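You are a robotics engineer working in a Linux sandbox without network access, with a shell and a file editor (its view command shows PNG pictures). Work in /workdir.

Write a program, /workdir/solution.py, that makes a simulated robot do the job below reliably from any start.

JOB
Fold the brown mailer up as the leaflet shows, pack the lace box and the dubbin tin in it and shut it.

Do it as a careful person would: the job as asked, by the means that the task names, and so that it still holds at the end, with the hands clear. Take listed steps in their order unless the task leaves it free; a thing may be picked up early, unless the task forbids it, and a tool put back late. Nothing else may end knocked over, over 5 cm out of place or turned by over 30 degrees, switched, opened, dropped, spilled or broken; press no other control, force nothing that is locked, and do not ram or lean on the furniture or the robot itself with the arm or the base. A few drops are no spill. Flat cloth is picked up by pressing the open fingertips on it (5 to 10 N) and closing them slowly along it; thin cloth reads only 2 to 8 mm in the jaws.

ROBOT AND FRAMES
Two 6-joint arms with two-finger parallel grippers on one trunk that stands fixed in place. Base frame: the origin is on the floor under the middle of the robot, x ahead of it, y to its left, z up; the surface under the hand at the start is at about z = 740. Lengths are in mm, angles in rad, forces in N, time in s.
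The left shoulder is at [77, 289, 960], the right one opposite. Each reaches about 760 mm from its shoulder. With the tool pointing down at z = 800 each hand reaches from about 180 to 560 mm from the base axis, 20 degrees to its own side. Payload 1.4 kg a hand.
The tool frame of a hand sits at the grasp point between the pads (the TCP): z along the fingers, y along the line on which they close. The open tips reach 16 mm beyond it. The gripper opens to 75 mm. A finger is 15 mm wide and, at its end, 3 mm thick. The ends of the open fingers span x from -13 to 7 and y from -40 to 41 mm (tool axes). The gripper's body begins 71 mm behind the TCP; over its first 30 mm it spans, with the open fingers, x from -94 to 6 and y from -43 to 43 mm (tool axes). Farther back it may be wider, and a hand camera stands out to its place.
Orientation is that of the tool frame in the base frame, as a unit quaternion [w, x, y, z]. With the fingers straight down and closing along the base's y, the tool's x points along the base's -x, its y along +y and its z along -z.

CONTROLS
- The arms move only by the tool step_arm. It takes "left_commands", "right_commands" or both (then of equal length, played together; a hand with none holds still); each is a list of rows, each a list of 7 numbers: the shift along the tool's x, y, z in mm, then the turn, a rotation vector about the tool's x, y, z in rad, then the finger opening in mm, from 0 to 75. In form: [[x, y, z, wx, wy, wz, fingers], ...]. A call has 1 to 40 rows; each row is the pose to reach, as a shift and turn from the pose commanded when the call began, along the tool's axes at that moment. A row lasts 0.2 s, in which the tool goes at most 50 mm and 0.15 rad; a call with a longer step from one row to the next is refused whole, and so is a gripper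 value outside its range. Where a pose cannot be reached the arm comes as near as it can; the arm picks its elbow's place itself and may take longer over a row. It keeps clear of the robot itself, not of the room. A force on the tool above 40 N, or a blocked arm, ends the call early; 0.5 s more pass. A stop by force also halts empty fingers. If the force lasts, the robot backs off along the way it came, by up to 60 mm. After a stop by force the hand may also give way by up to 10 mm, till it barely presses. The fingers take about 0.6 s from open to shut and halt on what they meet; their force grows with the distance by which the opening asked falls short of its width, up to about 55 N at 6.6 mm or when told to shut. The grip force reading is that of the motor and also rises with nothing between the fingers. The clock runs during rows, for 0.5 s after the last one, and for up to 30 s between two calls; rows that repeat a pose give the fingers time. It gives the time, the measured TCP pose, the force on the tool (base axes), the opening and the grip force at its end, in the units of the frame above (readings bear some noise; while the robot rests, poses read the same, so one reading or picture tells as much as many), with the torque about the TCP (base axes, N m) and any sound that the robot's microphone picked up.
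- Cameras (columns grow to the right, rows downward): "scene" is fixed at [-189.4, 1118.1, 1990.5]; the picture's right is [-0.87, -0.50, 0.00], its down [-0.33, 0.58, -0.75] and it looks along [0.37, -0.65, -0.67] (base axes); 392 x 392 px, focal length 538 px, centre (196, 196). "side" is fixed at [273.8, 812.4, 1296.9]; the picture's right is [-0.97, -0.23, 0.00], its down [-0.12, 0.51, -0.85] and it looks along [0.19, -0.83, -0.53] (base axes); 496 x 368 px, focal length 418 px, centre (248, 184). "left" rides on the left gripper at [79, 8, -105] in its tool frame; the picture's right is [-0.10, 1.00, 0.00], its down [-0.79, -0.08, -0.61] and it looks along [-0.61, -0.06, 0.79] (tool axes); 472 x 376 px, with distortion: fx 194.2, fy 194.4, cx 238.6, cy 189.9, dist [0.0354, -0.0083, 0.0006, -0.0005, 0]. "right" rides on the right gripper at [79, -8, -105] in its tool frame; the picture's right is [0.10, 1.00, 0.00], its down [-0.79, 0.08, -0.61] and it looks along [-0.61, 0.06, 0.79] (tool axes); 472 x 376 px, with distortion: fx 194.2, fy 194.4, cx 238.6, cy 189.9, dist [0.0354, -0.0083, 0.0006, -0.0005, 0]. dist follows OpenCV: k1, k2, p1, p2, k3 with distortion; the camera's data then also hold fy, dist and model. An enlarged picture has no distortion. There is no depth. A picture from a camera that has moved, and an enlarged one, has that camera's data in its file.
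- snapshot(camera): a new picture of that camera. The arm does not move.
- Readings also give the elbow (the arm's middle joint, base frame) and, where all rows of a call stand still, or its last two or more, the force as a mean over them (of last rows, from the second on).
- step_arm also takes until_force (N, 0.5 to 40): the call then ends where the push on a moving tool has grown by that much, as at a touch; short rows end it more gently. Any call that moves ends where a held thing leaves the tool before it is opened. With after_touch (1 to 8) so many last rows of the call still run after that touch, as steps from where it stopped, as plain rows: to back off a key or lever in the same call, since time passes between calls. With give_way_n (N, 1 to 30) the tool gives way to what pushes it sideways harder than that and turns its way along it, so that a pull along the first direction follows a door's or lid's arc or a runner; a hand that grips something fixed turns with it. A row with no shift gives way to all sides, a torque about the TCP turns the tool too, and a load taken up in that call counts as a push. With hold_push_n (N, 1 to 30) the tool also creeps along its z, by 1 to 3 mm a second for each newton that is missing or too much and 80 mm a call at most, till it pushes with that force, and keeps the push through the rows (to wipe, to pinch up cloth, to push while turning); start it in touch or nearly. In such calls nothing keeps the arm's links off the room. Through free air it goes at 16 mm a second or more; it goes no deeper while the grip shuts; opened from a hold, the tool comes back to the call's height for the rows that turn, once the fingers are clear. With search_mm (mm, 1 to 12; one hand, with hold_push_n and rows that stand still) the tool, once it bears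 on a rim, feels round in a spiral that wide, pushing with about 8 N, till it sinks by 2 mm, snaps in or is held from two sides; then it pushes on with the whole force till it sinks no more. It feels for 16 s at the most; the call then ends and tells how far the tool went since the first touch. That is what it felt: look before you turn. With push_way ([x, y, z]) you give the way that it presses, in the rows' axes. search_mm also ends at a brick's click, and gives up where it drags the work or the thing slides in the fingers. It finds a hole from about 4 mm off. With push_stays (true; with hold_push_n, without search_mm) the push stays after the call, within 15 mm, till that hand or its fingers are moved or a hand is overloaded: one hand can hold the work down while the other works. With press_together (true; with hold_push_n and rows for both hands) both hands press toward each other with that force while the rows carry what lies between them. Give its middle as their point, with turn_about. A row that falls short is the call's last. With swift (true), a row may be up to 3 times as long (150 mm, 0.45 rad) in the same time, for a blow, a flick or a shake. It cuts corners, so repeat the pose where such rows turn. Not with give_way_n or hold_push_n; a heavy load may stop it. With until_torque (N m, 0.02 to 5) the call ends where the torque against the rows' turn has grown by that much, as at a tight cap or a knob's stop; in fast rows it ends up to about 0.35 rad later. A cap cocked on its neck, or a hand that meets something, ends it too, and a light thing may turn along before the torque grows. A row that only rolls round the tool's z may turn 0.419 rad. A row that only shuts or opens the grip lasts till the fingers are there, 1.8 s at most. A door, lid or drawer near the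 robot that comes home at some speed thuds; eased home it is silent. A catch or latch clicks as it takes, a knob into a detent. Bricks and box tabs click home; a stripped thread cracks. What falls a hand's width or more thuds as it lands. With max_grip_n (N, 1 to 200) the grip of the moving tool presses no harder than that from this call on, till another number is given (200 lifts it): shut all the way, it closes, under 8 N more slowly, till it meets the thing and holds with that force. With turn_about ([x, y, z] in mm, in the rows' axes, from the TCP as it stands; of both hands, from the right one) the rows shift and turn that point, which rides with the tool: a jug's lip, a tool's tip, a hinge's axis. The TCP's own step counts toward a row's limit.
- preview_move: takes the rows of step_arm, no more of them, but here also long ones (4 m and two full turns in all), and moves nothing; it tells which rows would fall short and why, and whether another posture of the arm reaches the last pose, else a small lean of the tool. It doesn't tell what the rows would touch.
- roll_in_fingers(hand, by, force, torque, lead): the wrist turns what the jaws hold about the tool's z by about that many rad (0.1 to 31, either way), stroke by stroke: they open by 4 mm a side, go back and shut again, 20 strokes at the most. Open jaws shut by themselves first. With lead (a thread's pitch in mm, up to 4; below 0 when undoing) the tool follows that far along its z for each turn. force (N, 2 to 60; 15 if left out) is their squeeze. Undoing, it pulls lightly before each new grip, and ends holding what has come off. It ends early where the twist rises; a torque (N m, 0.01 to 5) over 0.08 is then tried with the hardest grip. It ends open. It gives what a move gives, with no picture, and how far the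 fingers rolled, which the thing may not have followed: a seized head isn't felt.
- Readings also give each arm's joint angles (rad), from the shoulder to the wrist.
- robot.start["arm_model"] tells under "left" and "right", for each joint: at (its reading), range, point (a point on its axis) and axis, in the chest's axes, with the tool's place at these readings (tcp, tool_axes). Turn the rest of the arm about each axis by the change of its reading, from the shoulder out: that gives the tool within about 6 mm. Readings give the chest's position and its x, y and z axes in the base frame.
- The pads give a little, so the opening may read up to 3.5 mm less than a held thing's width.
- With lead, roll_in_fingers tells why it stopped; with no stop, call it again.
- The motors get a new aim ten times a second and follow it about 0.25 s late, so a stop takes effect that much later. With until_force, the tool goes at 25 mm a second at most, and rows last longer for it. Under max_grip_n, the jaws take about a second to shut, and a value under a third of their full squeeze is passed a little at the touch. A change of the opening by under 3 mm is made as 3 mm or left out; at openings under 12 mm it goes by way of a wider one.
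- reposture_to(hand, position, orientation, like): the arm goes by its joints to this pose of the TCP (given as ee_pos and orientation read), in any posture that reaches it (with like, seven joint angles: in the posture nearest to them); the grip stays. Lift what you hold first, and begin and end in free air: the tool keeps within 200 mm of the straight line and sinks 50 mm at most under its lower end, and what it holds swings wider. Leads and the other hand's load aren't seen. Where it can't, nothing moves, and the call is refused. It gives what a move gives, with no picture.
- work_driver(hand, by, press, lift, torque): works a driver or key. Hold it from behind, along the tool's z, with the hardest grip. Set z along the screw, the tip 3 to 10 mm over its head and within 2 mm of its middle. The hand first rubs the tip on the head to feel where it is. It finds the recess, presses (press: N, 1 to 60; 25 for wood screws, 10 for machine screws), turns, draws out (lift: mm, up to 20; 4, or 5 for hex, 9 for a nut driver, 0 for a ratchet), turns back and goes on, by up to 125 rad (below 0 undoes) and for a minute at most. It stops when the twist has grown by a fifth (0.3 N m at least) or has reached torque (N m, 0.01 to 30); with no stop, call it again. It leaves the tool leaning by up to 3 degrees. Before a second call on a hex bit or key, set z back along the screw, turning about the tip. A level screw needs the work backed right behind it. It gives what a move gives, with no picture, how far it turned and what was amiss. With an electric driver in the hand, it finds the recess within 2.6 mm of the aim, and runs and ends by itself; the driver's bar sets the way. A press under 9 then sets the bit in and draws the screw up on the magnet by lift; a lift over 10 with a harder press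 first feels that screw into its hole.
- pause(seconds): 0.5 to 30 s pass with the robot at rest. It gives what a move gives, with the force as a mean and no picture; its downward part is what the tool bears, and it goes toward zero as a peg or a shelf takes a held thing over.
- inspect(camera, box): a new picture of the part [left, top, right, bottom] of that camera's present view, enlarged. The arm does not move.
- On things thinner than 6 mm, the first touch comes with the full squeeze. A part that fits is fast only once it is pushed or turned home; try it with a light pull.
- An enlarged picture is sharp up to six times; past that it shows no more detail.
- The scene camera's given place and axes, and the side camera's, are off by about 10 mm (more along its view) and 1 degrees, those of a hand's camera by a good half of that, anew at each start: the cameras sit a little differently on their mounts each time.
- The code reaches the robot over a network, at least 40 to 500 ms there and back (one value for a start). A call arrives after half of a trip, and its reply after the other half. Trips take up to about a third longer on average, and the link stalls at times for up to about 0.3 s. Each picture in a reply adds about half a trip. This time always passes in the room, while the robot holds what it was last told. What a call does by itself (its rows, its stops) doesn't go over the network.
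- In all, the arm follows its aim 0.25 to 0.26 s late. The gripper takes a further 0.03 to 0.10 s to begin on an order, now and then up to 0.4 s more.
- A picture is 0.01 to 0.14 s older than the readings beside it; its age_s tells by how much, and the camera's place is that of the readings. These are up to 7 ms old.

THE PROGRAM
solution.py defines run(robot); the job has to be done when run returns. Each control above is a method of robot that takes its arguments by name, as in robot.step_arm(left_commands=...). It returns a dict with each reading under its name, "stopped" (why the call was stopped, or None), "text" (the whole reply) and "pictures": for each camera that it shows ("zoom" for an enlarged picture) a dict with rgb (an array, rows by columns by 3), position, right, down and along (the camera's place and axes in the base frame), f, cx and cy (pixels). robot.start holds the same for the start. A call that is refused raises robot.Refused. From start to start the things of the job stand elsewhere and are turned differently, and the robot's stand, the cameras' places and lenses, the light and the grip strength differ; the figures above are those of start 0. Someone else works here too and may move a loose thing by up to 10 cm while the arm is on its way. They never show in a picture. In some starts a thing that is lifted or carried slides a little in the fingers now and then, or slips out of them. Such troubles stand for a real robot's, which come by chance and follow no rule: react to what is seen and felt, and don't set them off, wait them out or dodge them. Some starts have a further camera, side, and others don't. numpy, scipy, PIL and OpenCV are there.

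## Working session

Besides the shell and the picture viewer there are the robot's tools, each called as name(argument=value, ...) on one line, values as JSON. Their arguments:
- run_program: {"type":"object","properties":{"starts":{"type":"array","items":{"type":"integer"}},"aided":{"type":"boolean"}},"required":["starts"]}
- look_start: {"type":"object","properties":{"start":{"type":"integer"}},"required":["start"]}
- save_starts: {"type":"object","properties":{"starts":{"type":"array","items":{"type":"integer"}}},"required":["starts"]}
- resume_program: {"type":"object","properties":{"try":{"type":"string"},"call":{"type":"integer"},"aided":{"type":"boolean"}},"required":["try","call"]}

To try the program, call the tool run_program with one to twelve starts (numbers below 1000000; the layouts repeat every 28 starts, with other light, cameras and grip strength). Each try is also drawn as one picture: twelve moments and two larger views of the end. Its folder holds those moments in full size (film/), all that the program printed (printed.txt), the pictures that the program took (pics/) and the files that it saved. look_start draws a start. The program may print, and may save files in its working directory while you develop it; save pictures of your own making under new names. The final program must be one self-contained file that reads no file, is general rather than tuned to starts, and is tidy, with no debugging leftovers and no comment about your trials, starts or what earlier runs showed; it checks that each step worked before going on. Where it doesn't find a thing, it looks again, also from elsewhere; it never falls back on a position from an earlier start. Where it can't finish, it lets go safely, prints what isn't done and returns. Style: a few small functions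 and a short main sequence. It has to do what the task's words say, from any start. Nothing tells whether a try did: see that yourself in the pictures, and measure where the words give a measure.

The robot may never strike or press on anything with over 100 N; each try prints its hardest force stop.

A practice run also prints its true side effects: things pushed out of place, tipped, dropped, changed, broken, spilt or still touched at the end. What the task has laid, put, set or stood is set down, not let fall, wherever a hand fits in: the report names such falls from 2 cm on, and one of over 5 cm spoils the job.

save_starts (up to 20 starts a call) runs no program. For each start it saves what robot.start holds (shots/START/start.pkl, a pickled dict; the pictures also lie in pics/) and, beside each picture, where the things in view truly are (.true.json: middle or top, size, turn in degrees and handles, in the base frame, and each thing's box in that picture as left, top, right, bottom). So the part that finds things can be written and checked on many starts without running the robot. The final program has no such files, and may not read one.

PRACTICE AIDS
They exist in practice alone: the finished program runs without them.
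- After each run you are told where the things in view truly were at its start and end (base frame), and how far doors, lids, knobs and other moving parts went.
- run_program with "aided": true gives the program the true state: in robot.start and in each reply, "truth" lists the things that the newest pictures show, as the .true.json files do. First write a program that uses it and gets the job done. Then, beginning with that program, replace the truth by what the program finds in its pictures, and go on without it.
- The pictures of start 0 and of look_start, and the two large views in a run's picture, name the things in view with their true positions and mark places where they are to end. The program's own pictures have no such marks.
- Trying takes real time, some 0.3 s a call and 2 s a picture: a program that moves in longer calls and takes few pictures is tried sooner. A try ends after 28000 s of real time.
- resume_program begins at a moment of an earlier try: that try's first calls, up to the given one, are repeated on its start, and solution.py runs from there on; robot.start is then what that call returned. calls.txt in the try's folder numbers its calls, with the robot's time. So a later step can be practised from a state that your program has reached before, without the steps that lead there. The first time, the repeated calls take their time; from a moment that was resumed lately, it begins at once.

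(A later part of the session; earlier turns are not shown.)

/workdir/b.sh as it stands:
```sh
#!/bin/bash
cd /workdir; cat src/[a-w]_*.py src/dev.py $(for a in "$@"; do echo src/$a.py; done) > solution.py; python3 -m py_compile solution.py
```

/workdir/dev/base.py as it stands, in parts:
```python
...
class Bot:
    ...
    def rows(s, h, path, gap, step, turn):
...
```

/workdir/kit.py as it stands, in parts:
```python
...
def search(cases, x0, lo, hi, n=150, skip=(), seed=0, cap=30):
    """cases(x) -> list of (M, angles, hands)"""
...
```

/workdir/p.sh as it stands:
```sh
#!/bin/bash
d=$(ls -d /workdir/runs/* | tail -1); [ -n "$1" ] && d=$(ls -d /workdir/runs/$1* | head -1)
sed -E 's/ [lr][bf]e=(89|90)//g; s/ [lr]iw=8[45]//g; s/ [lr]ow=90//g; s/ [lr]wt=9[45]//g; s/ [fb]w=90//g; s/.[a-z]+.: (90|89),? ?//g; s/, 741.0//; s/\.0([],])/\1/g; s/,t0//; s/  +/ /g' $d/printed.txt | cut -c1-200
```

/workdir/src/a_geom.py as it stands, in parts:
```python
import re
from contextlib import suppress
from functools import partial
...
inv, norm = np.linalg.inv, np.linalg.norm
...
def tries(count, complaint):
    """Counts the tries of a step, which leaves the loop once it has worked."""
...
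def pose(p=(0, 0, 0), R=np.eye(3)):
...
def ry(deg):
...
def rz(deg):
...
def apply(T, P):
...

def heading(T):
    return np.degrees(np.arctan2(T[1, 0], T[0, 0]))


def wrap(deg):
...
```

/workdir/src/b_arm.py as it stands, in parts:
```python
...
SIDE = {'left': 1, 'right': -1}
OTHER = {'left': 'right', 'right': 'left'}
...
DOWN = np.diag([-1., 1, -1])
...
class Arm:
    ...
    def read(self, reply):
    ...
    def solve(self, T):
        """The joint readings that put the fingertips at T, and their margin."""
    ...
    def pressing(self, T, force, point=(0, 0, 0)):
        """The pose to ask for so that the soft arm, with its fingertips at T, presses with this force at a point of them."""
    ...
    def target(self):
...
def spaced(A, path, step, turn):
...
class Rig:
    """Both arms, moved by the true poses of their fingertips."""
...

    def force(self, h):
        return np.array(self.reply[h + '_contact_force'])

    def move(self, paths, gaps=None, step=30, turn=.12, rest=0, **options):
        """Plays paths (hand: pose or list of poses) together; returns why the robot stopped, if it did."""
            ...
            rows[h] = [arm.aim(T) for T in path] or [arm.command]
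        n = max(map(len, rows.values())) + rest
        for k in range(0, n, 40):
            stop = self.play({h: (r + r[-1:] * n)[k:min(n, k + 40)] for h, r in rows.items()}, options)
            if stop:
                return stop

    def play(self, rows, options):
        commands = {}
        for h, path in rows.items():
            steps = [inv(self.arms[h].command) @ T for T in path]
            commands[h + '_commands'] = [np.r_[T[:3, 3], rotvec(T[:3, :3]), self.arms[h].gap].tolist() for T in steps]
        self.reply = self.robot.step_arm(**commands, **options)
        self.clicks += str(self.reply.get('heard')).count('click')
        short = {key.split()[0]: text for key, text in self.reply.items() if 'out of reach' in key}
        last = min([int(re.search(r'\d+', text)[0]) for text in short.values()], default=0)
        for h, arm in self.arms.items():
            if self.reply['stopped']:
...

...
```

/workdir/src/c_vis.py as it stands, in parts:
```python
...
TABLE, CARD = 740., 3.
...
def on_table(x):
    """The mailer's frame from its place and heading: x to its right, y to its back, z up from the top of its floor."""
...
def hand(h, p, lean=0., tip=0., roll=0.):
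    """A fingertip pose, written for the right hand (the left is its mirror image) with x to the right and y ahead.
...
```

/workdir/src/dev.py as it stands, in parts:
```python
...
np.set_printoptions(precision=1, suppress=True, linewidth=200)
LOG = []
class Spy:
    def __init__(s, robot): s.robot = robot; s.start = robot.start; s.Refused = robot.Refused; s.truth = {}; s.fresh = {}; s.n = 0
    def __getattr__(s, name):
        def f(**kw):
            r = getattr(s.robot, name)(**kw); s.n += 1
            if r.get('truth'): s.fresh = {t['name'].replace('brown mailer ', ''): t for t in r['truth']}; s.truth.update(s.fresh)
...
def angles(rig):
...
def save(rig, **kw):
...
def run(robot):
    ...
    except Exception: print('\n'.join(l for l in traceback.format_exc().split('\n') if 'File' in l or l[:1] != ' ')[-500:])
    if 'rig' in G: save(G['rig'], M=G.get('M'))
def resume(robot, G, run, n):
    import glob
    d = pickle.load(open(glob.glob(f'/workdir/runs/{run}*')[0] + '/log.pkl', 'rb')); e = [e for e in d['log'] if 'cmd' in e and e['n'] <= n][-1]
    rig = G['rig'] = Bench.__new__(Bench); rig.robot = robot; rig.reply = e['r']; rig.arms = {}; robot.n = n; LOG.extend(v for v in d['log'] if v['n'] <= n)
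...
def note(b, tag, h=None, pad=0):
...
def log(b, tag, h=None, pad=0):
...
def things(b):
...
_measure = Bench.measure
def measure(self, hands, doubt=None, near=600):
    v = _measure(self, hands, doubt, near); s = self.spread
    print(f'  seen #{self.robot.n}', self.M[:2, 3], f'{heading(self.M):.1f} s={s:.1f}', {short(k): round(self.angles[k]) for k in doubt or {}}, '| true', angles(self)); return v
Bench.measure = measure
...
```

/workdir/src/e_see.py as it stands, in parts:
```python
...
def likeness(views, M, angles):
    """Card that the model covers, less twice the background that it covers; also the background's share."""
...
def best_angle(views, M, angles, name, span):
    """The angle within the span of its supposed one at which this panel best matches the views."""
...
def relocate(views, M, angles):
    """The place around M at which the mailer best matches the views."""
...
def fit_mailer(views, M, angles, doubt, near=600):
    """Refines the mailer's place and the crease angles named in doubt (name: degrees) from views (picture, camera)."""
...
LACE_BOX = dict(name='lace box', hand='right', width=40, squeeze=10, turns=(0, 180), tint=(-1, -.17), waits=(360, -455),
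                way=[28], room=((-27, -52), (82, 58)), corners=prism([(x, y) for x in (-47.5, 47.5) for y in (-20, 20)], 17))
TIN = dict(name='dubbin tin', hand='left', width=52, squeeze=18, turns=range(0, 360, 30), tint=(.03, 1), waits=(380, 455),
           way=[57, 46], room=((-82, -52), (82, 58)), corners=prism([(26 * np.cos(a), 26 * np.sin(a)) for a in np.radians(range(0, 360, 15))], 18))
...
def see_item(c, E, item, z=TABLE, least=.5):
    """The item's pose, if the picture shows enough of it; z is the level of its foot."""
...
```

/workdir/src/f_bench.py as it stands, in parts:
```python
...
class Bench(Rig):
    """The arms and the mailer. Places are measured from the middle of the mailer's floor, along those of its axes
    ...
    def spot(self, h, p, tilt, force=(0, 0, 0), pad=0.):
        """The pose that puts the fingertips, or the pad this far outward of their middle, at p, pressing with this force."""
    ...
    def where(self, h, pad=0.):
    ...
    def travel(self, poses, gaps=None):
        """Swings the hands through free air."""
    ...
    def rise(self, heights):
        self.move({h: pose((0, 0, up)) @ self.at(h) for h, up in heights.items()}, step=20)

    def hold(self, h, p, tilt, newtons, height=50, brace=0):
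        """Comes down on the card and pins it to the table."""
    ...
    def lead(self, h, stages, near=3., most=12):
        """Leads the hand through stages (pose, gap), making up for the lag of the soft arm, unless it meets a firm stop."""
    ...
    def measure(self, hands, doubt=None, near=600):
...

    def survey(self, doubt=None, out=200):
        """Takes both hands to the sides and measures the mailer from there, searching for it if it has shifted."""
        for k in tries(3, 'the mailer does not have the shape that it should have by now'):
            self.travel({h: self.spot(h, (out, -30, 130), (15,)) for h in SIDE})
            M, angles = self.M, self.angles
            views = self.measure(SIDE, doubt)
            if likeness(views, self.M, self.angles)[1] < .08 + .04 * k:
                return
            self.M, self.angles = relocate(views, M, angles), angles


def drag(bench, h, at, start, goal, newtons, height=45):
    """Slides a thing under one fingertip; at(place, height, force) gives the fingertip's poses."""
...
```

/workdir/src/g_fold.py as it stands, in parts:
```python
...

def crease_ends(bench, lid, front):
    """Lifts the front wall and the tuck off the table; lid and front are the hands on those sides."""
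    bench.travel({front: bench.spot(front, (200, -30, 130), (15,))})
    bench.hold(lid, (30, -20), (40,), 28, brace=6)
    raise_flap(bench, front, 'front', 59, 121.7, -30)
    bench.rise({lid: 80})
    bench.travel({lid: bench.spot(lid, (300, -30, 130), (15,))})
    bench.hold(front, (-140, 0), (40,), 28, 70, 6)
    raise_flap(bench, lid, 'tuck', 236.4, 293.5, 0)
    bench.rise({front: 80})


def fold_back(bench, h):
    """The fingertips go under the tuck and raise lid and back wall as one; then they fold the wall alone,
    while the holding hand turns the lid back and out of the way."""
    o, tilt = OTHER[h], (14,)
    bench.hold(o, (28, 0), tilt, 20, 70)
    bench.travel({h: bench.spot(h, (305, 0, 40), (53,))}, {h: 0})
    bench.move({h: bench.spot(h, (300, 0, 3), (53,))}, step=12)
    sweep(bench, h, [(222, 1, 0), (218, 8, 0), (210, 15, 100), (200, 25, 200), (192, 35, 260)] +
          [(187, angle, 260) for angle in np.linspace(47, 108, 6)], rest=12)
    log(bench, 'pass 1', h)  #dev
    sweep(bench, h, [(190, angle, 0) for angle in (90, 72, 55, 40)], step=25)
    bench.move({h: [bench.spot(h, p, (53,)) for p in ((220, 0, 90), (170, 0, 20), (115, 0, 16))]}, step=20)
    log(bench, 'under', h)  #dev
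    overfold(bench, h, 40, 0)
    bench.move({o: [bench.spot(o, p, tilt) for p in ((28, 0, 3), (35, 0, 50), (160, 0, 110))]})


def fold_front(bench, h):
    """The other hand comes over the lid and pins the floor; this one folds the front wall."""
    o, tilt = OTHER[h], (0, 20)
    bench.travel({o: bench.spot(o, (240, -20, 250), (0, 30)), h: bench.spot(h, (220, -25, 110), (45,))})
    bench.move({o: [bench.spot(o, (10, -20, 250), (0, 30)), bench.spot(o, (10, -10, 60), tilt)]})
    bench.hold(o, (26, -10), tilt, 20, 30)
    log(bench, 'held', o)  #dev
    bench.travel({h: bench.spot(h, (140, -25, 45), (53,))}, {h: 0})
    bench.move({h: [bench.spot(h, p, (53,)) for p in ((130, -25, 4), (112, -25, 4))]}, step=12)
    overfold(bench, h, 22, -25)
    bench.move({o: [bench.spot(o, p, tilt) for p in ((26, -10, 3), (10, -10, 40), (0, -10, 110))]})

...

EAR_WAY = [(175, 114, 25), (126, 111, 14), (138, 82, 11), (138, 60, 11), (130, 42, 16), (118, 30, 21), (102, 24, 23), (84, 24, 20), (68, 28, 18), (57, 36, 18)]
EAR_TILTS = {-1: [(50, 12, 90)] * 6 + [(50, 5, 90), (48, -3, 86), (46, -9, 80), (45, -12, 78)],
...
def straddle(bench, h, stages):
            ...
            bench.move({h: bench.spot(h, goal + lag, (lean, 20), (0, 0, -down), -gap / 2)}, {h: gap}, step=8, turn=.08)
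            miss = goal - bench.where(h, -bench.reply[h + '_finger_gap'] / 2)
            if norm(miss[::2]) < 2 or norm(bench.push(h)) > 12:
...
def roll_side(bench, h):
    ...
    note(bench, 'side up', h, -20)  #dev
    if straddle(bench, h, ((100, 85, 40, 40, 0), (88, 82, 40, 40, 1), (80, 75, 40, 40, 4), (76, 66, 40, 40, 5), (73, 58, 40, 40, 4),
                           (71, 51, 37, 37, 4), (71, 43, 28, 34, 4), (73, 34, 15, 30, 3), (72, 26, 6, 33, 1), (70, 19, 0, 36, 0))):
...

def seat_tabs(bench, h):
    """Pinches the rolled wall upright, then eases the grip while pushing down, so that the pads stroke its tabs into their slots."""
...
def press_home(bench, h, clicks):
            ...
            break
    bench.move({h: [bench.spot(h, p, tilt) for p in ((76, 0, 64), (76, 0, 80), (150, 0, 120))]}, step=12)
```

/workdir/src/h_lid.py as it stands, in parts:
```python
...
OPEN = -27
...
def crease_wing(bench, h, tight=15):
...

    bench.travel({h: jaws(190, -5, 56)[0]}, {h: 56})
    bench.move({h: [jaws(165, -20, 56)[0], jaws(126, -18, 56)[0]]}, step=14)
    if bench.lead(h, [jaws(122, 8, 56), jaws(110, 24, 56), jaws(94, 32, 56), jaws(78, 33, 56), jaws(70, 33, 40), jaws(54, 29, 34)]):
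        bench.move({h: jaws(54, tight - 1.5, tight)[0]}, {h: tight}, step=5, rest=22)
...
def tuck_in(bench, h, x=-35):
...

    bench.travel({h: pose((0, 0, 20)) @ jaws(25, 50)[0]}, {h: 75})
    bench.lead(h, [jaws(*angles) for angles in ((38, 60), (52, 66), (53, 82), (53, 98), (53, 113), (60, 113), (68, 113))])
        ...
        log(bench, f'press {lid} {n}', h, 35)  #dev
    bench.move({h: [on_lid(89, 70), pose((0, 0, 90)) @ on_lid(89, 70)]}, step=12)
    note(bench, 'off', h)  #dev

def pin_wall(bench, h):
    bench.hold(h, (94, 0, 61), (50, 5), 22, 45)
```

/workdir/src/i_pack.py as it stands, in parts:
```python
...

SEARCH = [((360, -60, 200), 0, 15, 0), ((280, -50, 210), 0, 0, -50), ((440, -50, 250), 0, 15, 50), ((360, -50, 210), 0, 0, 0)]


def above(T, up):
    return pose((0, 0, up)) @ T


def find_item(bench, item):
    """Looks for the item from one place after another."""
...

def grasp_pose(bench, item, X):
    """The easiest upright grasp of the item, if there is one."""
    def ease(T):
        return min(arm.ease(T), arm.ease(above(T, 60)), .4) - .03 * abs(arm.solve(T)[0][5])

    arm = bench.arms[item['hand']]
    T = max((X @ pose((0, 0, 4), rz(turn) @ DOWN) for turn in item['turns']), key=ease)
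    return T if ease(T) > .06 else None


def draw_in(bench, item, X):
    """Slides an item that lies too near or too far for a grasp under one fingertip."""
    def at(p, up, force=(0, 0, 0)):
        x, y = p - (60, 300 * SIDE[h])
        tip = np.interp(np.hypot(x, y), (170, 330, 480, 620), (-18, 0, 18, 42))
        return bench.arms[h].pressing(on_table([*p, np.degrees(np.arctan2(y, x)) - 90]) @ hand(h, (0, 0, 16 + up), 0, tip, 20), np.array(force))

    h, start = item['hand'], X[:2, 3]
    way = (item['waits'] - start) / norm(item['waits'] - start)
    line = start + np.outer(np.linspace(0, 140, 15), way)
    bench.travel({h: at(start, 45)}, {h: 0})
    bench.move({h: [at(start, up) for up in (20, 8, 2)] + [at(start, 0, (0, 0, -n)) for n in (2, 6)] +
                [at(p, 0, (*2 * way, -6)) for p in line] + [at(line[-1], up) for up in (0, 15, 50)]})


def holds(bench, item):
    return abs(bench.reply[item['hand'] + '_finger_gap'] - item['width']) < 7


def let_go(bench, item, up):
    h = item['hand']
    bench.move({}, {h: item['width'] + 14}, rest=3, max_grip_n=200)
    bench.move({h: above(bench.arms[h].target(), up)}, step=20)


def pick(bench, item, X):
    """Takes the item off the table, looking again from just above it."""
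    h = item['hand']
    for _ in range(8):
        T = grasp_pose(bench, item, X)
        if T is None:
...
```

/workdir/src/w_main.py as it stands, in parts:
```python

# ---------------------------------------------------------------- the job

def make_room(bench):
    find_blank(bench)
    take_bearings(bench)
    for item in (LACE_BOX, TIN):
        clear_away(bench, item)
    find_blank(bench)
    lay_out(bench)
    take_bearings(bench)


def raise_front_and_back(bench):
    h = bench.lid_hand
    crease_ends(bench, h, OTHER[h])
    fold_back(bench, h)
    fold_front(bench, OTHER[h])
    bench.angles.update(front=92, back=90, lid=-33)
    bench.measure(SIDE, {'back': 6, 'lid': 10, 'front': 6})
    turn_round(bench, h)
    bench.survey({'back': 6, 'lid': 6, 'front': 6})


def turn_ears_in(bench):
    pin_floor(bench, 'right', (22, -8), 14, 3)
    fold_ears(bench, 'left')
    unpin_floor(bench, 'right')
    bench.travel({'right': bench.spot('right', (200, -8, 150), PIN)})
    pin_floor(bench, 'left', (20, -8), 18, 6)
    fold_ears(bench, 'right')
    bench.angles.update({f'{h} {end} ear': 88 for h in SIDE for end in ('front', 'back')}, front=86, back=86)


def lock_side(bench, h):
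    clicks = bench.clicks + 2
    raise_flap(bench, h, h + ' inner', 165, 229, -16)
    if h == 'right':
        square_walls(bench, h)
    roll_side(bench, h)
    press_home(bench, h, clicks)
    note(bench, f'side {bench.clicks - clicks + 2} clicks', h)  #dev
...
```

```bash
cd /workdir && python3 - <<'E'
import re
def sub(f, a, b, n=1):
    s = open(f).read(); assert s.count(a) >= 1, (f, a); open(f, 'w').write(s.replace(a, b, n))
def between(f, a, z, b):
    s = open(f).read(); i = s.index(a); j = s.index(z, i) if z else len(s); open(f, 'w').write(s[:i] + b + s[j:])

sub('src/a_geom.py', 'from contextlib import suppress', 'from contextlib import contextmanager, suppress')
sub('src/a_geom.py', '''def heading(T):''', '''def above(T, up):
    return pose((0, 0, up)) @ T


def heading(T):''')
between('src/b_arm.py', '''        n = max(map(len, rows.values())) + rest''', '''    def play(self''', '''        n = max(map(len, rows.values())) + rest
        return self.follow({h: (r + r[-1:] * n)[:n] for h, r in rows.items()}, options)

    def follow(self, rows, options, again=2):
        """A stop slackens a hand that is holding still; it presses anew, and the rows go on if the stop was its own."""
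        idle = {h: arm.command for h, arm in self.arms.items() if h not in rows}
        stop, rest = self.play({h: r[:40] for h, r in rows.items()}, options), {h: r[40:] for h, r in rows.items()}
        if self.reply['stopped'] and idle:
            self.play({h: [between(self.arms[h].command, T, t) for t in (.3, .6, .8, .95)] for h, T in idle.items()}, {})
            cause = re.search(r'row (\\d+) \\((left|right)', stop)
            if again and cause and cause[2] in idle:
                rest = {h: spaced(self.arms[h].command, r[min(int(cause[1]), len(r)) - 1:], 45, .14) for h, r in rows.items()}
                return self.follow(rest, options, again - 1)
        return stop or (self.follow(rest, options, again) if any(rest.values()) else None)

''')
sub('src/b_arm.py', '''    def force(self, h):''', '''    def gap(self, h):
        return self.reply[h + '_finger_gap']

    def force(self, h):''')
sub('src/f_bench.py', "self.move({h: pose((0, 0, up)) @ self.at(h) for h, up in heights.items()}, step=20)", "self.move({h: above(self.at(h), up) for h, up in heights.items()}, step=20)")
between('src/f_bench.py', '''    def survey(self''', '''def drag(''', '''    def survey(self, doubt=None, out=200):
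        """Takes both hands to the sides and measures the mailer from there, anew if it has shifted; gives the views."""
        for _ in tries(4, 'the mailer is not to be seen in the shape that it should have by now'):
            self.travel({h: self.spot(h, (out, -30, 130), (15,)) for h in SIDE})
            views, before = self.views(SIDE), self.M
            self.M, self.angles = fit_mailer(views, relocate(views, self.M, self.angles), self.angles, doubt or {})
            log(self, f'  survey {self.M[:2, 3]} {heading(self.M):.1f} {[(k, round(self.angles[k])) for k in doubt or {}]} {likeness(views, self.M, self.angles)[1]:.2f}')  #dev
            if norm((self.M - before)[:2, 3]) < 30 and likeness(views, self.M, self.angles)[1] < .25:
                return views


''')

between('src/g_fold.py', '''def crease_ends(''', '''EAR_WAY =''', '''def crease_ends(bench, lid, front):
    """Lifts the front wall and the tuck off the table; lid and front are the hands on those sides."""
    bench.travel({front: bench.spot(front, (200, -30, 130), (15,))})
    bench.hold(lid, (30, -20), (40,), 26, brace=6)
    raise_flap(bench, front, 'front', 59, 121.7, -30)
    bench.rise({lid: 80})
    bench.travel({lid: bench.spot(lid, (300, -30, 130), (15,))})
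    bench.hold(front, (-152, -10), (48,), 26, 70, 6)
    raise_flap(bench, lid, 'tuck', 236.4, 293.5, 0)
    bench.rise({front: 80})


def fold_back(bench, h):
    """The fingertips go under the tuck and raise lid and back wall as one; then they fold the wall alone,
    while the holding hand turns the lid back and out of the way."""
    o, tilt = OTHER[h], (14,)
    bench.hold(o, (28, 0), tilt, 20, 70)
    bench.travel({h: bench.spot(h, (305, 0, 40), (53,))}, {h: 0})
    bench.move({h: bench.spot(h, (300, 0, 3), (53,))}, step=12)
    sweep(bench, h, [(222, 1, 0), (218, 8, 0), (210, 15, 100), (200, 25, 200), (192, 35, 260)] +
          [(187, angle, 260) for angle in np.linspace(47, 108, 6)], rest=12)
    log(bench, 'pass 1', h)  #dev
    sweep(bench, h, [(190, angle, 0) for angle in (90, 72, 55, 40)], step=25)
    bench.move({h: [bench.spot(h, p, (53,)) for p in ((220, 0, 90), (170, 0, 20), (115, 0, 16))]}, step=20)
    log(bench, 'under', h)  #dev
    overfold(bench, h, 40, 0)
    bench.move({o: [bench.spot(o, p, tilt) for p in ((28, 0, 3), (35, 0, 50), (160, 0, 110))]})


def fold_front(bench, h):
    """The other hand comes over the lid and pins the floor; this one folds the front wall."""
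    o, tilt = OTHER[h], (0, np.interp(bench.M[0, 3], (325, 360), (8, 20)))
    bench.travel({o: bench.spot(o, (240, -20, 250), (0, 30)), h: bench.spot(h, (220, -25, 110), (45,))})
    bench.move({o: [bench.spot(o, (10, -20, 250), (0, 30)), bench.spot(o, (10, -10, 60), tilt)]})
    bench.hold(o, (26, -10), tilt, 20, 30)
    log(bench, 'held', o)  #dev
    bench.travel({h: bench.spot(h, (140, -25, 45), (53,))}, {h: 0})
    bench.move({h: [bench.spot(h, p, (53,)) for p in ((130, -25, 4), (112, -25, 4))]}, step=12)
    overfold(bench, h, 22, -25)
    bench.move({o: [bench.spot(o, p, tilt) for p in ((26, -10, 3), (10, -10, 40), (0, -10, 110))]})


def square_up(bench):
    """Takes the front wall between the fingers and brings the mailer to the middle, with its lid away from the robot."""
    def grip(y, z):
        return bench.M @ hand(h, (30, y, z), np.interp(bench.M[0, 3], (330, 365), (2, 15)), 0, 90)

    goal = on_table([np.clip(bench.far - 200, 370, 378), 0, -90])
    for _ in tries(4, 'the mailer could not be set square in front of the robot'):
        if norm((bench.M - goal)[:2, 3]) < 18 and abs(wrap(heading(bench.M) + 90)) < 4:
            return
        h, o = bench.lid_hand, OTHER[bench.lid_hand]
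        bench.travel({h: grip(-70, 100), o: bench.spot(o, (300, -30, 160), (20,))}, {h: 45})
        bench.move({h: [grip(-70, 50), grip(-61, 38)]}, step=15, rest=1)
        bench.move({}, {h: 0}, rest=6, max_grip_n=25)
        log(bench, 'pinched', h)  #dev
        held = inv(bench.M) @ bench.arms[h].target()
        bench.move({h: [above(between(bench.M, goal, t), 1) @ held for t in np.linspace(.1, 1, 10)]}, turn=.1, rest=2)
        bench.M = goal
        bench.move({}, {h: 45}, rest=2, max_grip_n=200)
        bench.rise({h: 80})
        bench.survey({'back': 6, 'lid': 6, 'front': 6} if 'left outer' not in bench.angles else {'lid': 6})


@contextmanager
def pinned(bench, h, p=(20, -6), lean=18, brace=6):
    """One hand pins the floor meanwhile; its body also keeps the lid from coming forward."""
    square_up(bench)
    bench.hold(h, p, (lean, 15), 23, 130, brace)
    yield
    x, y, _ = bench.where(h)
    bench.move({h: [bench.spot(h, p, (10, 15)) for p in ((x, y, 3), (x, -15, 40), (x, -30, 135), (x, -50, 170), (200, -40, 170))]})


''')
sub('src/g_fold.py', "-bench.reply[h + '_finger_gap'] / 2", "-bench.gap(h) / 2")
between('src/g_fold.py', '''    if straddle(bench, h, ((100''', '''def seat_tabs''', '''    rolled = straddle(bench, h, ((100, 85, 40, 40, 0), (88, 82, 40, 40, 1), (80, 75, 40, 40, 4), (76, 66, 40, 40, 5), (73, 58, 40, 40, 4),
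                                 (71, 51, 37, 37, 4), (71, 43, 28, 34, 4), (73, 34, 15, 30, 3), (72, 26, 6, 33, 1), (70, 19, 0, 36, 0)))
    if rolled:
        seat_tabs(bench, h)
    bench.rise({h: 70})
    return rolled


''')
sub('src/g_fold.py', "((76, 0, 64), (76, 0, 80), (150, 0, 120))]}, step=12)", "((76, 0, 64), (76, 0, 80), (150, 0, 120))]}, step=12)")

f = 'src/h_lid.py'
sub(f, "jaws(190, -5, 56)[0]}, {h: 56})\n    bench.move({h: [jaws(165, -20, 56)[0], jaws(126, -18, 56)[0]]}, step=14)\n    if bench.lead(h, [jaws(122, 8, 56),",
       "jaws(190, -12, 56)[0]}, {h: 56})\n    bench.move({h: [jaws(165, -26, 56)[0], jaws(126, -24, 56)[0]]}, step=14)\n    if bench.lead(h, [jaws(122, 8, 56),")
sub(f, "pose((0, 0, 20)) @ jaws(25, 50)[0]", "above(jaws(25, 50)[0], 20)")
sub(f, "pose((0, 0, 90)) @ on_lid(89, 70)", "above(on_lid(89, 70), 90)")
between(f, 'def pin_wall', None, '')
s = open(f).read().rstrip('\n') + '\n\n\n'; open(f, 'w').write(s)

f = 'src/i_pack.py'
between(f, 'SEARCH =', 'def find_item', '''SEARCH = [((360, -60, 200), 0, 15, 0), ((280, -50, 210), 0, 0, -50), ((440, -50, 250), 0, 15, 50), ((150, -70, 220), 0, 0, 0), ((360, -50, 210), 0, 0, 0)]


''')
between(f, 'def grasp_pose', None, '''def grasp_pose(bench, item, X):
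    """The easiest grasp of the item, if there is one. In and beside the folded mailer the camera is on the outside."""
    def ease(T):
        return min(arm.ease(T), arm.ease(above(T, 60)), .4) - .03 * abs(arm.solve(T)[0][5])

    arm, out = bench.arms[item['hand']], abs(apply(inv(bench.M), X[:3, 3])[0])
    grasps = [X @ pose((0, 0, 4), rz(turn) @ DOWN) for turn in item['turns']]
    if bench.angles and out < 190:
        return max(grasps, key=lambda T: T[1, 0] * arm.s) @ pose(R=ry(-35 * (out > 90)))
    T = max(grasps, key=ease)
    return T if ease(T) > .06 else None


def draw_in(bench, item, X):
    """Slides an item that lies too near or too far for a grasp."""
    def at(p, up, force=(0, 0, 0)):
        x, y = p - (60, 300 * SIDE[h])
        tip = np.interp(np.hypot(x, y), (170, 330, 480, 620), (-18, 0, 18, 42))
        return bench.arms[h].pressing(on_table([*p, np.degrees(np.arctan2(y, x)) - 90]) @ hand(h, (0, 0, 14 + up), 0, tip, 20), np.array(force))

    h, start = item['hand'], X[:2, 3]
    drag(bench, h, at, start, start + 140 * (item['waits'] - start) / norm(item['waits'] - start), 6)


def holds(bench, item):
    return 12 < bench.gap(item['hand']) < item['width'] + 7


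def take(bench, item, T, gap):
    """Comes down over the item and closes on it; tells whether it is held."""
    h = item['hand']
    if bench.lead(h, [(above(T, up), gap) for up in (25, 0)], 2):
        bench.move({}, {h: 0}, rest=7, max_grip_n=item['squeeze'])
        return holds(bench, item)


def let_go(bench, item, height):
    h = item['hand']
    bench.move({}, {h: item['width'] + 14}, rest=3, max_grip_n=200)
    T = bench.arms[h].target()
    bench.move({h: [above(T, 10), above(T, TABLE + height - T[2, 3])]}, step=20)


def pick(bench, item, X):
    """Takes the item off the table, looking again from just above it."""
    h = item['hand']
    for _ in tries(8, f'the {item["name"]} could not be picked up'):
        T = grasp_pose(bench, item, X)
        if T is None:
            draw_in(bench, item, X)
            X = find_item(bench, item)
            continue
        bench.travel({h: above(T, 70)}, {h: 75})
        before, X = X, see_item(*bench.views((h,))[0], item)
        note(bench, f'pick {before[:2, 3]} {None if X is None else (X[:2, 3], round(heading(X)))} ' + things(bench))  #dev
        X = find_item(bench, item) if X is None else X
        T = grasp_pose(bench, item, X)
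        if T is not None and norm((T - bench.at(h))[:2, 3]) < 22 and abs(heading(inv(T) @ bench.at(h))) < 35:
            if take(bench, item, T, 75):
                return bench.move({h: above(bench.arms[h].target(), 13)}, step=7)
            let_go(bench, item, 75)


def clear_away(bench, item):
    """Sets the item down to one side, unless it is there already; gives its pose there."""
    h = item['hand']
    for _ in tries(5, f'the {item["name"]} could not be moved out of the way'):
        X = find_item(bench, item)
        if abs(X[1, 3]) > 420:
            return X
        pick(bench, item, X)
        lean = np.degrees(np.arcsin(bench.arms[h].target()[2, 0]))
        T = pose((*item['waits'], TABLE + 4), DOWN @ ry(lean) if abs(lean) < 20 else rz(90 * SIDE[h]) @ DOWN @ ry(lean))
        if not bench.move({h: above(T, 13)}, step=20) and holds(bench, item):
            bench.move({h: above(T, -1)}, step=5, rest=1)
        let_go(bench, item, 65)


def over_box(bench, h, x, z):
    """A place on the way into the mailer; it passes in front of the lid's wing."""
    return bench.spot(h, (x, np.interp(z, (35, 85), (1, -19)), z), (0, 0, 90))


def carry_over(bench, item):
    """Carries the held item over the side wall; gives how far off the middle of the pads it sits, or None if it is lost."""
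    h = item['hand']
    if bench.move({h: [over_box(bench, h, 260, 13), over_box(bench, h, 215, 85)]}, step=20, rest=1) or not holds(bench, item):
        return None
    X = see_item(*bench.views((h,))[0], item, bench.at(h)[2, 3] - 4, .3)
    seat = 0 if X is None else np.clip(apply(inv(bench.at(h)), X[:3, 3])[0], -30, 30)
    log(bench, f'seat {seat} {X is None} ' + things(bench), h)  #dev
    if bench.move({h: over_box(bench, h, item['way'][0] - seat, 85)}, rest=1) or not holds(bench, item):
        return None
    bench.measure((h,))
    bench.lead(h, [(over_box(bench, h, item['way'][0] - seat, z), 0) for z in (70, 32)], 2, 8)
    return seat


def set_in(bench, item, seat):
    """Lowers the held item to the mailer's floor, at its place there."""
    h = item['hand']
    bench.lead(h, [(over_box(bench, h, x - seat, 11), 0) for x in item['way']], 1.5, 8)
    bench.move({h: above(bench.arms[h].target(), -8)}, step=4, rest=1)


def look_inside(bench, item):
    """The item's pose in the mailer's frame, if it lies in the mailer."""
    h = item['hand']
    bench.travel({h: bench.spot(h, (0, 0, 175), (0,))}, {h: 75})
    X = see_item(*bench.measure((h,))[0], item, TABLE + CARD, .3)
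    log(bench, f'inside {None if X is None else (apply(inv(bench.M), X[:3, 3]), round(heading(inv(bench.M) @ X)))} ' + things(bench))  #dev
    bench.move({h: bench.spot(h, (200, -30, 175), (0,))})
    return inv(bench.M) @ X if X is not None and (abs(apply(inv(bench.M), X[:3, 3])[:2]) < [88, 55]).all() else None


def pack(bench, item):
    """Sets the item in the mailer; one that ends where the wings or the tuck must come down is set anew."""
    h, inside = item['hand'], None
    for _ in tries(6, f'the {item["name"]} is not at its place in the mailer'):
        if inside is None:
            pick(bench, item, clear_away(bench, item))
            seat = carry_over(bench, item)
        else:
            T = grasp_pose(bench, item, bench.M @ inside)
            bench.move({h: [above(bench.arms[h].target(), 45), above(T, 170), above(T, 70)]}, {h: item['width'] + 14})
            seat = 0 if take(bench, item, T, item['width'] + 14) else None
        if seat is not None:
            set_in(bench, item, seat)
        set_down = holds(bench, item)
        let_go(bench, item, 178)
        inside = look_inside(bench, item)
        bench.survey()
        square_up(bench)
        if inside is not None:
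            corners, (low, high) = apply(inside, item['corners'])[:, :2], item['room']
            if (corners > low).all() and (corners < high).all():
                return
''')
sub(f, "        set_down = holds(bench, item)\n", "")

open('src/w_main.py', 'w').write('''

# ---------------------------------------------------------------- the job

def make_room(bench):
    """laying the flat mailer out"""
    find_blank(bench)
    take_bearings(bench)
    for item in (LACE_BOX, TIN):
        clear_away(bench, item)
    find_blank(bench)
    lay_out(bench)
    take_bearings(bench)


def raise_front_and_back(bench):
    """raising the front and back walls"""
    h = bench.lid_hand
    crease_ends(bench, h, OTHER[h])
    for _ in tries(3, 'the back wall does not stay up'):
        fold_back(bench, h)
        bench.angles.update({'back': 80, 'lid': -30, 'left back ear': -28, 'right back ear': -28})
        bench.survey({'back': 15, 'lid': 15, 'front': 6}, 260)
        if bench.angles['back'] > 62 and bench.angles['lid'] < -10:
            break
    for _ in tries(3, 'the front wall does not stay up'):
        fold_front(bench, OTHER[h])
        bench.angles.update({'front': 90, 'left front ear': -38, 'right front ear': -38})
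        bench.measure(SIDE, {'front': 20, 'back': 6, 'lid': 6})
        if bench.angles['front'] > 70:
            break


def turn_ears_in(bench):
    """turning the ears in"""
    for h in SIDE:
        ears = [h + ' front ear', h + ' back ear']
        for _ in tries(3, f'the {h} ears do not stay in'):
            with pinned(bench, OTHER[h]):
                fold_ears(bench, h)
            bench.angles.update(dict.fromkeys(ears, 88))
            views = bench.survey({'front': 6, 'back': 6, 'lid': 6})
            log(bench, f'ears {[best_angle(views, bench.M, bench.angles, ear, 120) for ear in ears]}')  #dev
            if min(best_angle(views, bench.M, bench.angles, ear, 120) for ear in ears) > 45:
                break


def lock_sides(bench):
    """rolling and locking the side walls"""
    for h in ('right', 'left'):
        clicks = bench.clicks + 2
        for k in tries(4, f'the {h} wall does not lock'):
            with pinned(bench, OTHER[h]):
                if k == 0:
                    raise_flap(bench, h, h + ' inner', 165, 229, -16)
                if k > 0 or h == 'right':
                    square_walls(bench, h)
                if roll_side(bench, h):
                    press_home(bench, h, clicks)
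                log(bench, f'side {bench.clicks - clicks + 2} clicks', h)  #dev
                bench.move({h: bench.spot(h, (200, -10, 130), (30, 12))})
            bench.angles.update({f'{h} {part}': 90 for part in ('outer', 'top', 'inner')}, front=90, back=89, lid=OPEN)
            views = bench.survey({'lid': 6})
            log(bench, f'wall {best_angle(views, bench.M, bench.angles, h + " outer", 60)}')  #dev
            if (k > 0 or bench.clicks >= clicks) and best_angle(views, bench.M, bench.angles, h + ' outer', 60) > 75:
                break


def crease_lid(bench):
    """folding the lid's wings and tuck"""
    for h, name, crease, rest, least in (('left', 'left wing', crease_wing, 92, 76), ('right', 'right wing', crease_wing, 92, 76),
                                         ('right', 'tuck', crease_tuck, 57, 42)):
        for _ in tries(3, f'the {name} does not stay folded'):
            with pinned(bench, OTHER[h], (15, -2), 10, 0):
                crease(bench, h)
            bench.angles[name] = rest - 15
            bench.survey({'lid': 6, name: 25})
            if bench.angles[name] > least:
                bench.angles[name] = rest
                break


def pack_lace_box(bench):
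    """packing the lace box"""
    pack(bench, LACE_BOX)


def pack_tin(bench):
    """packing the dubbin tin"""
    pack(bench, TIN)


def shut(bench):
    """shutting the lid"""
    for _ in tries(4, 'the lid does not stay shut'):
        square_up(bench)
        bench.hold('left', (94, 0, 61), (50, 5), 22, 45)
        if bench.angles['lid'] < 15:
            lower_lid(bench, 'right')
        tuck_in(bench, 'right')
        bench.move({'left': [bench.spot('left', p, (50, 5)) for p in ((95, -5, 63), (110, -5, 110))]})
        bench.angles.update(lid=70, tuck=80)
        bench.survey({'lid': 25, 'tuck': 11})
        if bench.angles['lid'] > 84:
            return


STEPS = [make_room, raise_front_and_back, turn_ears_in, lock_sides, crease_lid, pack_lace_box, pack_tin, shut]


def stand_clear(bench):
    """Sets down what a hand still carries, lets go and lifts both hands off the work."""
    for h, arm in bench.arms.items():
        with suppress(Failed, bench.robot.Refused):
            if arm.gap == 0 and bench.gap(h) > 12:
                bench.move({h: above(bench.at(h), TABLE - bench.at(h)[2, 3])}, step=5, until_force=8)
            bench.move({h: bench.at(h)}, {h: min(bench.gap(h) + 14, 75)}, rest=3, max_grip_n=200)
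            bench.rise({h: max(TABLE + 130 - bench.at(h)[2, 3], 20)})


def run(robot):
    bench = Bench(robot)
    for k, step in enumerate(STEPS):
        try:
            step(bench)
        except Exception as trouble:
            stand_clear(bench)
            print(f'Stopped: {trouble}. Not done: {", ".join(left.__doc__ for left in STEPS[k:])}.')
            return
    print('The mailer is folded, packed and shut.')
''')

f = 'src/dev.py'
sub(f, "v = _measure(self, hands, doubt, near); s = self.spread", "v = _measure(self, hands, doubt, near)")
sub(f, "f'{heading(self.M):.1f} s={s:.1f}'", "f'{heading(self.M):.1f}'")
sub(f, "LOG = []\n", '''LOG = []
import builtins, io
OUT = io.StringIO()
def print(*a, **k): builtins.print(*a, **k, file=OUT)
job = run
''')
sub(f, "    if 'rig' in G: save(G['rig'], M=G.get('M'))", '''    if 'rig' in G: save(G['rig'], M=G.get('M'))
    open('out.txt', 'w').write(OUT.getvalue()); builtins.print('\\n'.join(l[:150] for l in OUT.getvalue().split('\\n')[-4:]))''')
sub('p.sh', '$d/printed.txt', '$([ -f $d/out.txt ] && echo $d/out.txt || echo $d/printed.txt)')
sub('p.sh', 'ls -d /workdir/runs/$1* | head -1', 'ls -d /workdir/runs/$1 /workdir/runs/$1* 2>/dev/null | head -1')
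E
./b.sh x_all && echo ok
```

```text
ok
```

```bash
cd /workdir
cat src/w_main.py | head -30; sed -n 1,20p src/i_pack.py; grep -n "def follow" -A16 src/b_arm.py; python3 -c "import pyflakes" 2>&1; python3 -m pyflakes solution.py 2>&1 | head
```

```text
# ---------------------------------------------------------------- the job

def make_room(bench):
    """laying the flat mailer out"""
    find_blank(bench)
    take_bearings(bench)
    for item in (LACE_BOX, TIN):
        clear_away(bench, item)
    find_blank(bench)
    lay_out(bench)
    take_bearings(bench)


def raise_front_and_back(bench):
    """raising the front and back walls"""
    h = bench.lid_hand
    crease_ends(bench, h, OTHER[h])
    for _ in tries(3, 'the back wall does not stay up'):
        fold_back(bench, h)
        bench.angles.update({'back': 80, 'lid': -30, 'left back ear': -28, 'right back ear': -28})
        bench.survey({'back': 15, 'lid': 15, 'front': 6}, 260)
        if bench.angles['back'] > 62 and bench.angles['lid'] < -10:
            break
    for _ in tries(3, 'the front wall does not stay up'):
        fold_front(bench, OTHER[h])
        bench.angles.update({'front': 90, 'left front ear': -38, 'right front ear': -38})
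        bench.measure(SIDE, {'front': 20, 'back': 6, 'lid': 6})
        if bench.angles['front'] > 70:
# ---------------------------------------------------------------- packing

SEARCH = [((360, -60, 200), 0, 15, 0), ((280, -50, 210), 0, 0, -50), ((440, -50, 250), 0, 15, 50), ((150, -70, 220), 0, 0, 0), ((360, -50, 210), 0, 0, 0)]


def find_item(bench, item):
    """Looks for the item from one place after another."""
    h = item['hand']
    for view in SEARCH:
        bench.travel({h: on_table([400, 0, -90]) @ hand(h, *view)}, {h: 75})
        c = bench.look(h)
        X = see_item(c, bench.eye(c), item)
        if X is not None:
            return X
    raise Failed(f'the {item["name"]} is not to be seen')


def grasp_pose(bench, item, X):
    """The easiest grasp of the item, if there is one. In and beside the folded mailer the camera is on the outside."""
    def ease(T):
163:    def follow(self, rows, options, again=2):
164-        """A stop slackens a hand that is holding still; it presses anew, and the rows go on if the stop was its own."""
165-        idle = {h: arm.command for h, arm in self.arms.items() if h not in rows}
166-        stop, rest = self.play({h: r[:40] for h, r in rows.items()}, options), {h: r[40:] for h, r in rows.items()}
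167-        if self.reply['stopped'] and idle:
168-            self.play({h: [between(self.arms[h].command, T, t) for t in (.3, .6, .8, .95)] for h, T in idle.items()}, {})
169-            cause = re.search(r'row (\d+) \((left|right)', stop)
170-            if again and cause and cause[2] in idle:
171-                rest = {h: spaced(self.arms[h].command, r[min(int(cause[1]), len(r)) - 1:], 45, .14) for h, r in rows.items()}
172-                return self.follow(rest, options, again - 1)
173-        return stop or (self.follow(rest, options, again) if any(rest.values()) else None)
174-
175-    def play(self, rows, options):
176-        commands = {}
177-        for h, path in rows.items():
178-            steps = [inv(self.arms[h].command) @ T for T in path]
179-            commands[h + '_commands'] = [np.r_[T[:3, 3], rotvec(T[:3, :3]), self.arms[h].gap].tolist() for T in steps]
Traceback (most recent call last):
  File "<string>", line 1, in <module>
    import pyflakes
ModuleNotFoundError: No module named 'pyflakes'
python3.13: No module named pyflakes
```

```bash
cd /workdir && python3 - <<'E'
s=open('src/w_main.py').read()
s=s.replace("""        if bench.angles['front'] > 70:
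            break
""","""        if bench.angles['front'] > 70:
            break
        bench.rise({h: 140})
""")
open('src/w_main.py','w').write(s)
E
cat > t5.py <<'E'
exec(open('/workdir/surveys.py').read())
for tag, views, M, an, T, M1 in surveys('064'):
    an=dict(an)
    if abs(heading(M)+90)>20: 
        an.update({'front': 90, 'left front ear': -38, 'right front ear': -38,'left back ear': -28, 'right back ear': -28})
        M2,a2=fit_mailer(views,M,an,{'front': 20, 'back': 6, 'lid': 6})
        print(tag,'A front',round(a2['front']),T['front'],'back',round(a2['back']),T['back'], (M2-M1)[:2,3]); continue
    if T.get('lid',0)>0:
        an.update(lid=70,tuck=80); M2,a2=fit_mailer(views,relocate(views,M,an),an,{'lid':25,'tuck':11}); print(tag,'lid',round(a2['lid']),T['lid'],(M2-M1)[:2,3],round(likeness(views,M2,a2)[1],2)); continue
    R=relocate(views,M,an); M2,a2=fit_mailer(views,R,an,{'lid':6})
    o=f'{tag} R{(R-M1)[:2,3]} {heading(R)-heading(M1):.0f} fit{(M2-M1)[:2,3]} {heading(M2)-heading(M1):.1f} sh{likeness(views,M2,a2)[1]:.2f}'
    for h in SIDE:
        if T.get(h+' outer',0)<10:
            b={**a2,h+' front ear':88,h+' back ear':88}
            o+=' '+' '.join(f"{h[0]}{e[0]}e {best_angle(views,M2,b,f'{h} {e} ear',120):.0f}/{T.get(f'{h} {e} ear',0):.0f}" for e in ('front','back'))
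        elif T.get('left wing',0)<50: o+=f" {h[0]}wall {best_angle(views,M2,a2,h+' outer',60):.0f}/{T[h+' outer']:.0f}"
    if T.get('left wing',0)>30:
        for n,r in (('left wing',92),('right wing',92),('tuck',57)):
            o+=f" {n[0]} {fit_mailer(views,M2,{**a2,n:r-15},{'lid':6,n:25})[1][n]:.0f}/{T.get(n,0):.0f}"
    print(o)
E
time python3 t5.py
```

```text
start1#235 A front 93 94.6 back 87 85.4 [ 0.6 -0.8]
start1#244 R[ 1.6 -2.1] 1 fit[ 0.2 -0.5] -0.1 sh0.03 lfe -32/-40 lbe -32/-28 rfe -32/-40 rbe -32/-28
start1#331 R[3.4 0.2] 0 fit[-0.1  0.1] 0.0 sh0.01 lfe 88/86 lbe 100/85 rwall 96/90
start1#389 R[4.1 0.4] 0 fit[-0.1  0. ] 0.1 sh0.01 lwall 96/90 rwall 96/90
start1#418 R[4.2 2.2] -1 fit[-0.1 -0. ] -0.0 sh0.01 l 90/94 r 4/1 t 25/14
start1#453 R[0.1 2.5] -1 fit[ 0. -0.] 0.1 sh0.02 l 95/94 r 96/93 t 61/58
start1#504 R[0.5 2.2] -0 fit[ 0.1 -0. ] 0.0 sh0.05 l 64/91 r 96/93 t 59/55
start1#547 lid 88 91.1 [-1.2 -1.4] 0.03
start16#216 A front 92 94.0 back 89 87.9 [ 0.6 -0.3]
start16#225 R[-0.1  0.9] -1 fit[ 0.2 -0.1] 0.0 sh0.03 lfe -32/-37 lbe -32/-40 rfe -32/-37 rbe -32/-40
start16#315 R[ 1.4 -1.2] -0 fit[-0.1  0. ] -0.0 sh0.01 lfe 88/87 lbe 88/87 rwall 96/90
start16#370 R[3.9 1.5] -1 fit[-0.1  0.1] 0.0 sh0.01 lwall 96/90 rwall 96/90
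start16#388 R[ 3.2 -1.7] 0 fit[-0.2 -0. ] -0.1 sh0.01 l 62/60 r 112/-1 t 24/16
start16#425 R[ 4.6 -2.5] 1 fit[-0.   0.1] 0.1 sh0.03 l 58/60 r 97/94 t 63/58
start2#233 A front 98 95.3 back 84 84.2 [ 0.8 -0.1]
start2#242 R[ 1.1 -2.4] 1 fit[ 0.1 -1.7] -0.1 sh0.05 lfe -32/-41 lbe -32/-24 rfe -32/-41 rbe -32/-24
start2#330 R[3.8 0.3] 1 fit[-0.1  0.1] -0.0 sh0.02 lfe 88/88 lbe 100/84 rwall 96/90
start2#389 R[ 4.4 -0. ] -0 fit[-0.1  1.3] -0.0 sh0.02 lwall 102/90 rwall 96/90
start2#419 R[-0.4 -1.6] 1 fit[-0.1 -0.1] -0.1 sh0.03 l 83/93 r 5/1 t 35/14
start2#455 R[4.1 1.1] 1 fit[-0.  -0.2] 0.1 sh0.04 l 98/93 r 97/94 t 65/59
start2#508 R[ 1.3 -2.2] 0 fit[0.1 0.5] 0.0 sh0.05 l 97/93 r 96/94 t 61/57
start2#550 lid 90 91.2 [-3.  -0.3] 0.05
start3#215 A front 208 24.8 back 87 80.6 [-37.6  26.7]
start3#225 R[ -58.5 -121.8] -35 fit[ -47.6 -112.4] -34.2 sh0.07 lfe 208/0 lbe 16/-20 rfe 196/0 rbe -8/-20
start5#247 A front 96 95.3 back 86 80.4 [-0.8 -0.7]
start5#256 R[ 4. -2.] 1 fit[0.  0.5] 0.0 sh0.04 lfe -32/-42 lbe -20/-13 rfe -32/-42 rbe -20/-13
start5#346 R[ 1.8 -0.1] 0 fit[-0. -0.] 0.0 sh0.02 lfe 88/88 lbe 100/84 rwall 96/90
start5#407 R[-0.   1.2] -0 fit[-0.1  0.2] 0.1 sh0.02 lwall 96/90 rwall 96/90
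start5#439 R[4.6 0.4] 0 fit[-0.1 -0.2] -0.1 sh0.02 l 92/94 r 3/1 t 26/17
start5#475 R[ 5.5 -3. ] 1 fit[-0.1 -0.1] 0.1 sh0.03 l 96/94 r 95/93 t 61/58
start5#534 R[-1.3  2.3] 0 fit[0.  0.2] 0.1 sh0.08 l 95/93 r 98/93 t 57/54
start5#579 lid 88 91.3 [-1.2  0. ] 0.04
start9#212 A front 96 94.4 back 88 86.8 [ 3.  -0.1]
start9#221 R[1.6 3.6] -1 fit[ 0.1 -0.8] -0.1 sh0.07 lfe -32/-39 lbe -32/-34 rfe -32/-39 rbe -32/-33
start9#308 R[2.5 2.7] 1 fit[-0.1 -0. ] 0.0 sh0.01 lfe 88/87 lbe 100/84 rwall 96/90
start9#364 R[ 4.3 -0.6] 0 fit[-0.2  0.3] 0.1 sh0.01 lwall 96/90 rwall 96/90
start9#396 R[ 0.2 -0.1] 0 fit[-0.2 -0.1] -0.1 sh0.01 l 36/94 r 110/1 t 27/15
start9#433 R[-0.7 -2.3] 1 fit[-0.1 -0.1] 0.1 sh0.03 l 95/94 r 94/93 t 60/58
start9#563 R[ 2. -1.] 0 fit[-0.1  0.3] -0.0 sh0.06 l 63/93 r 58/93 t 62/58
real	0m52.327s
user	0m51.805s
sys	0m0.390s
```

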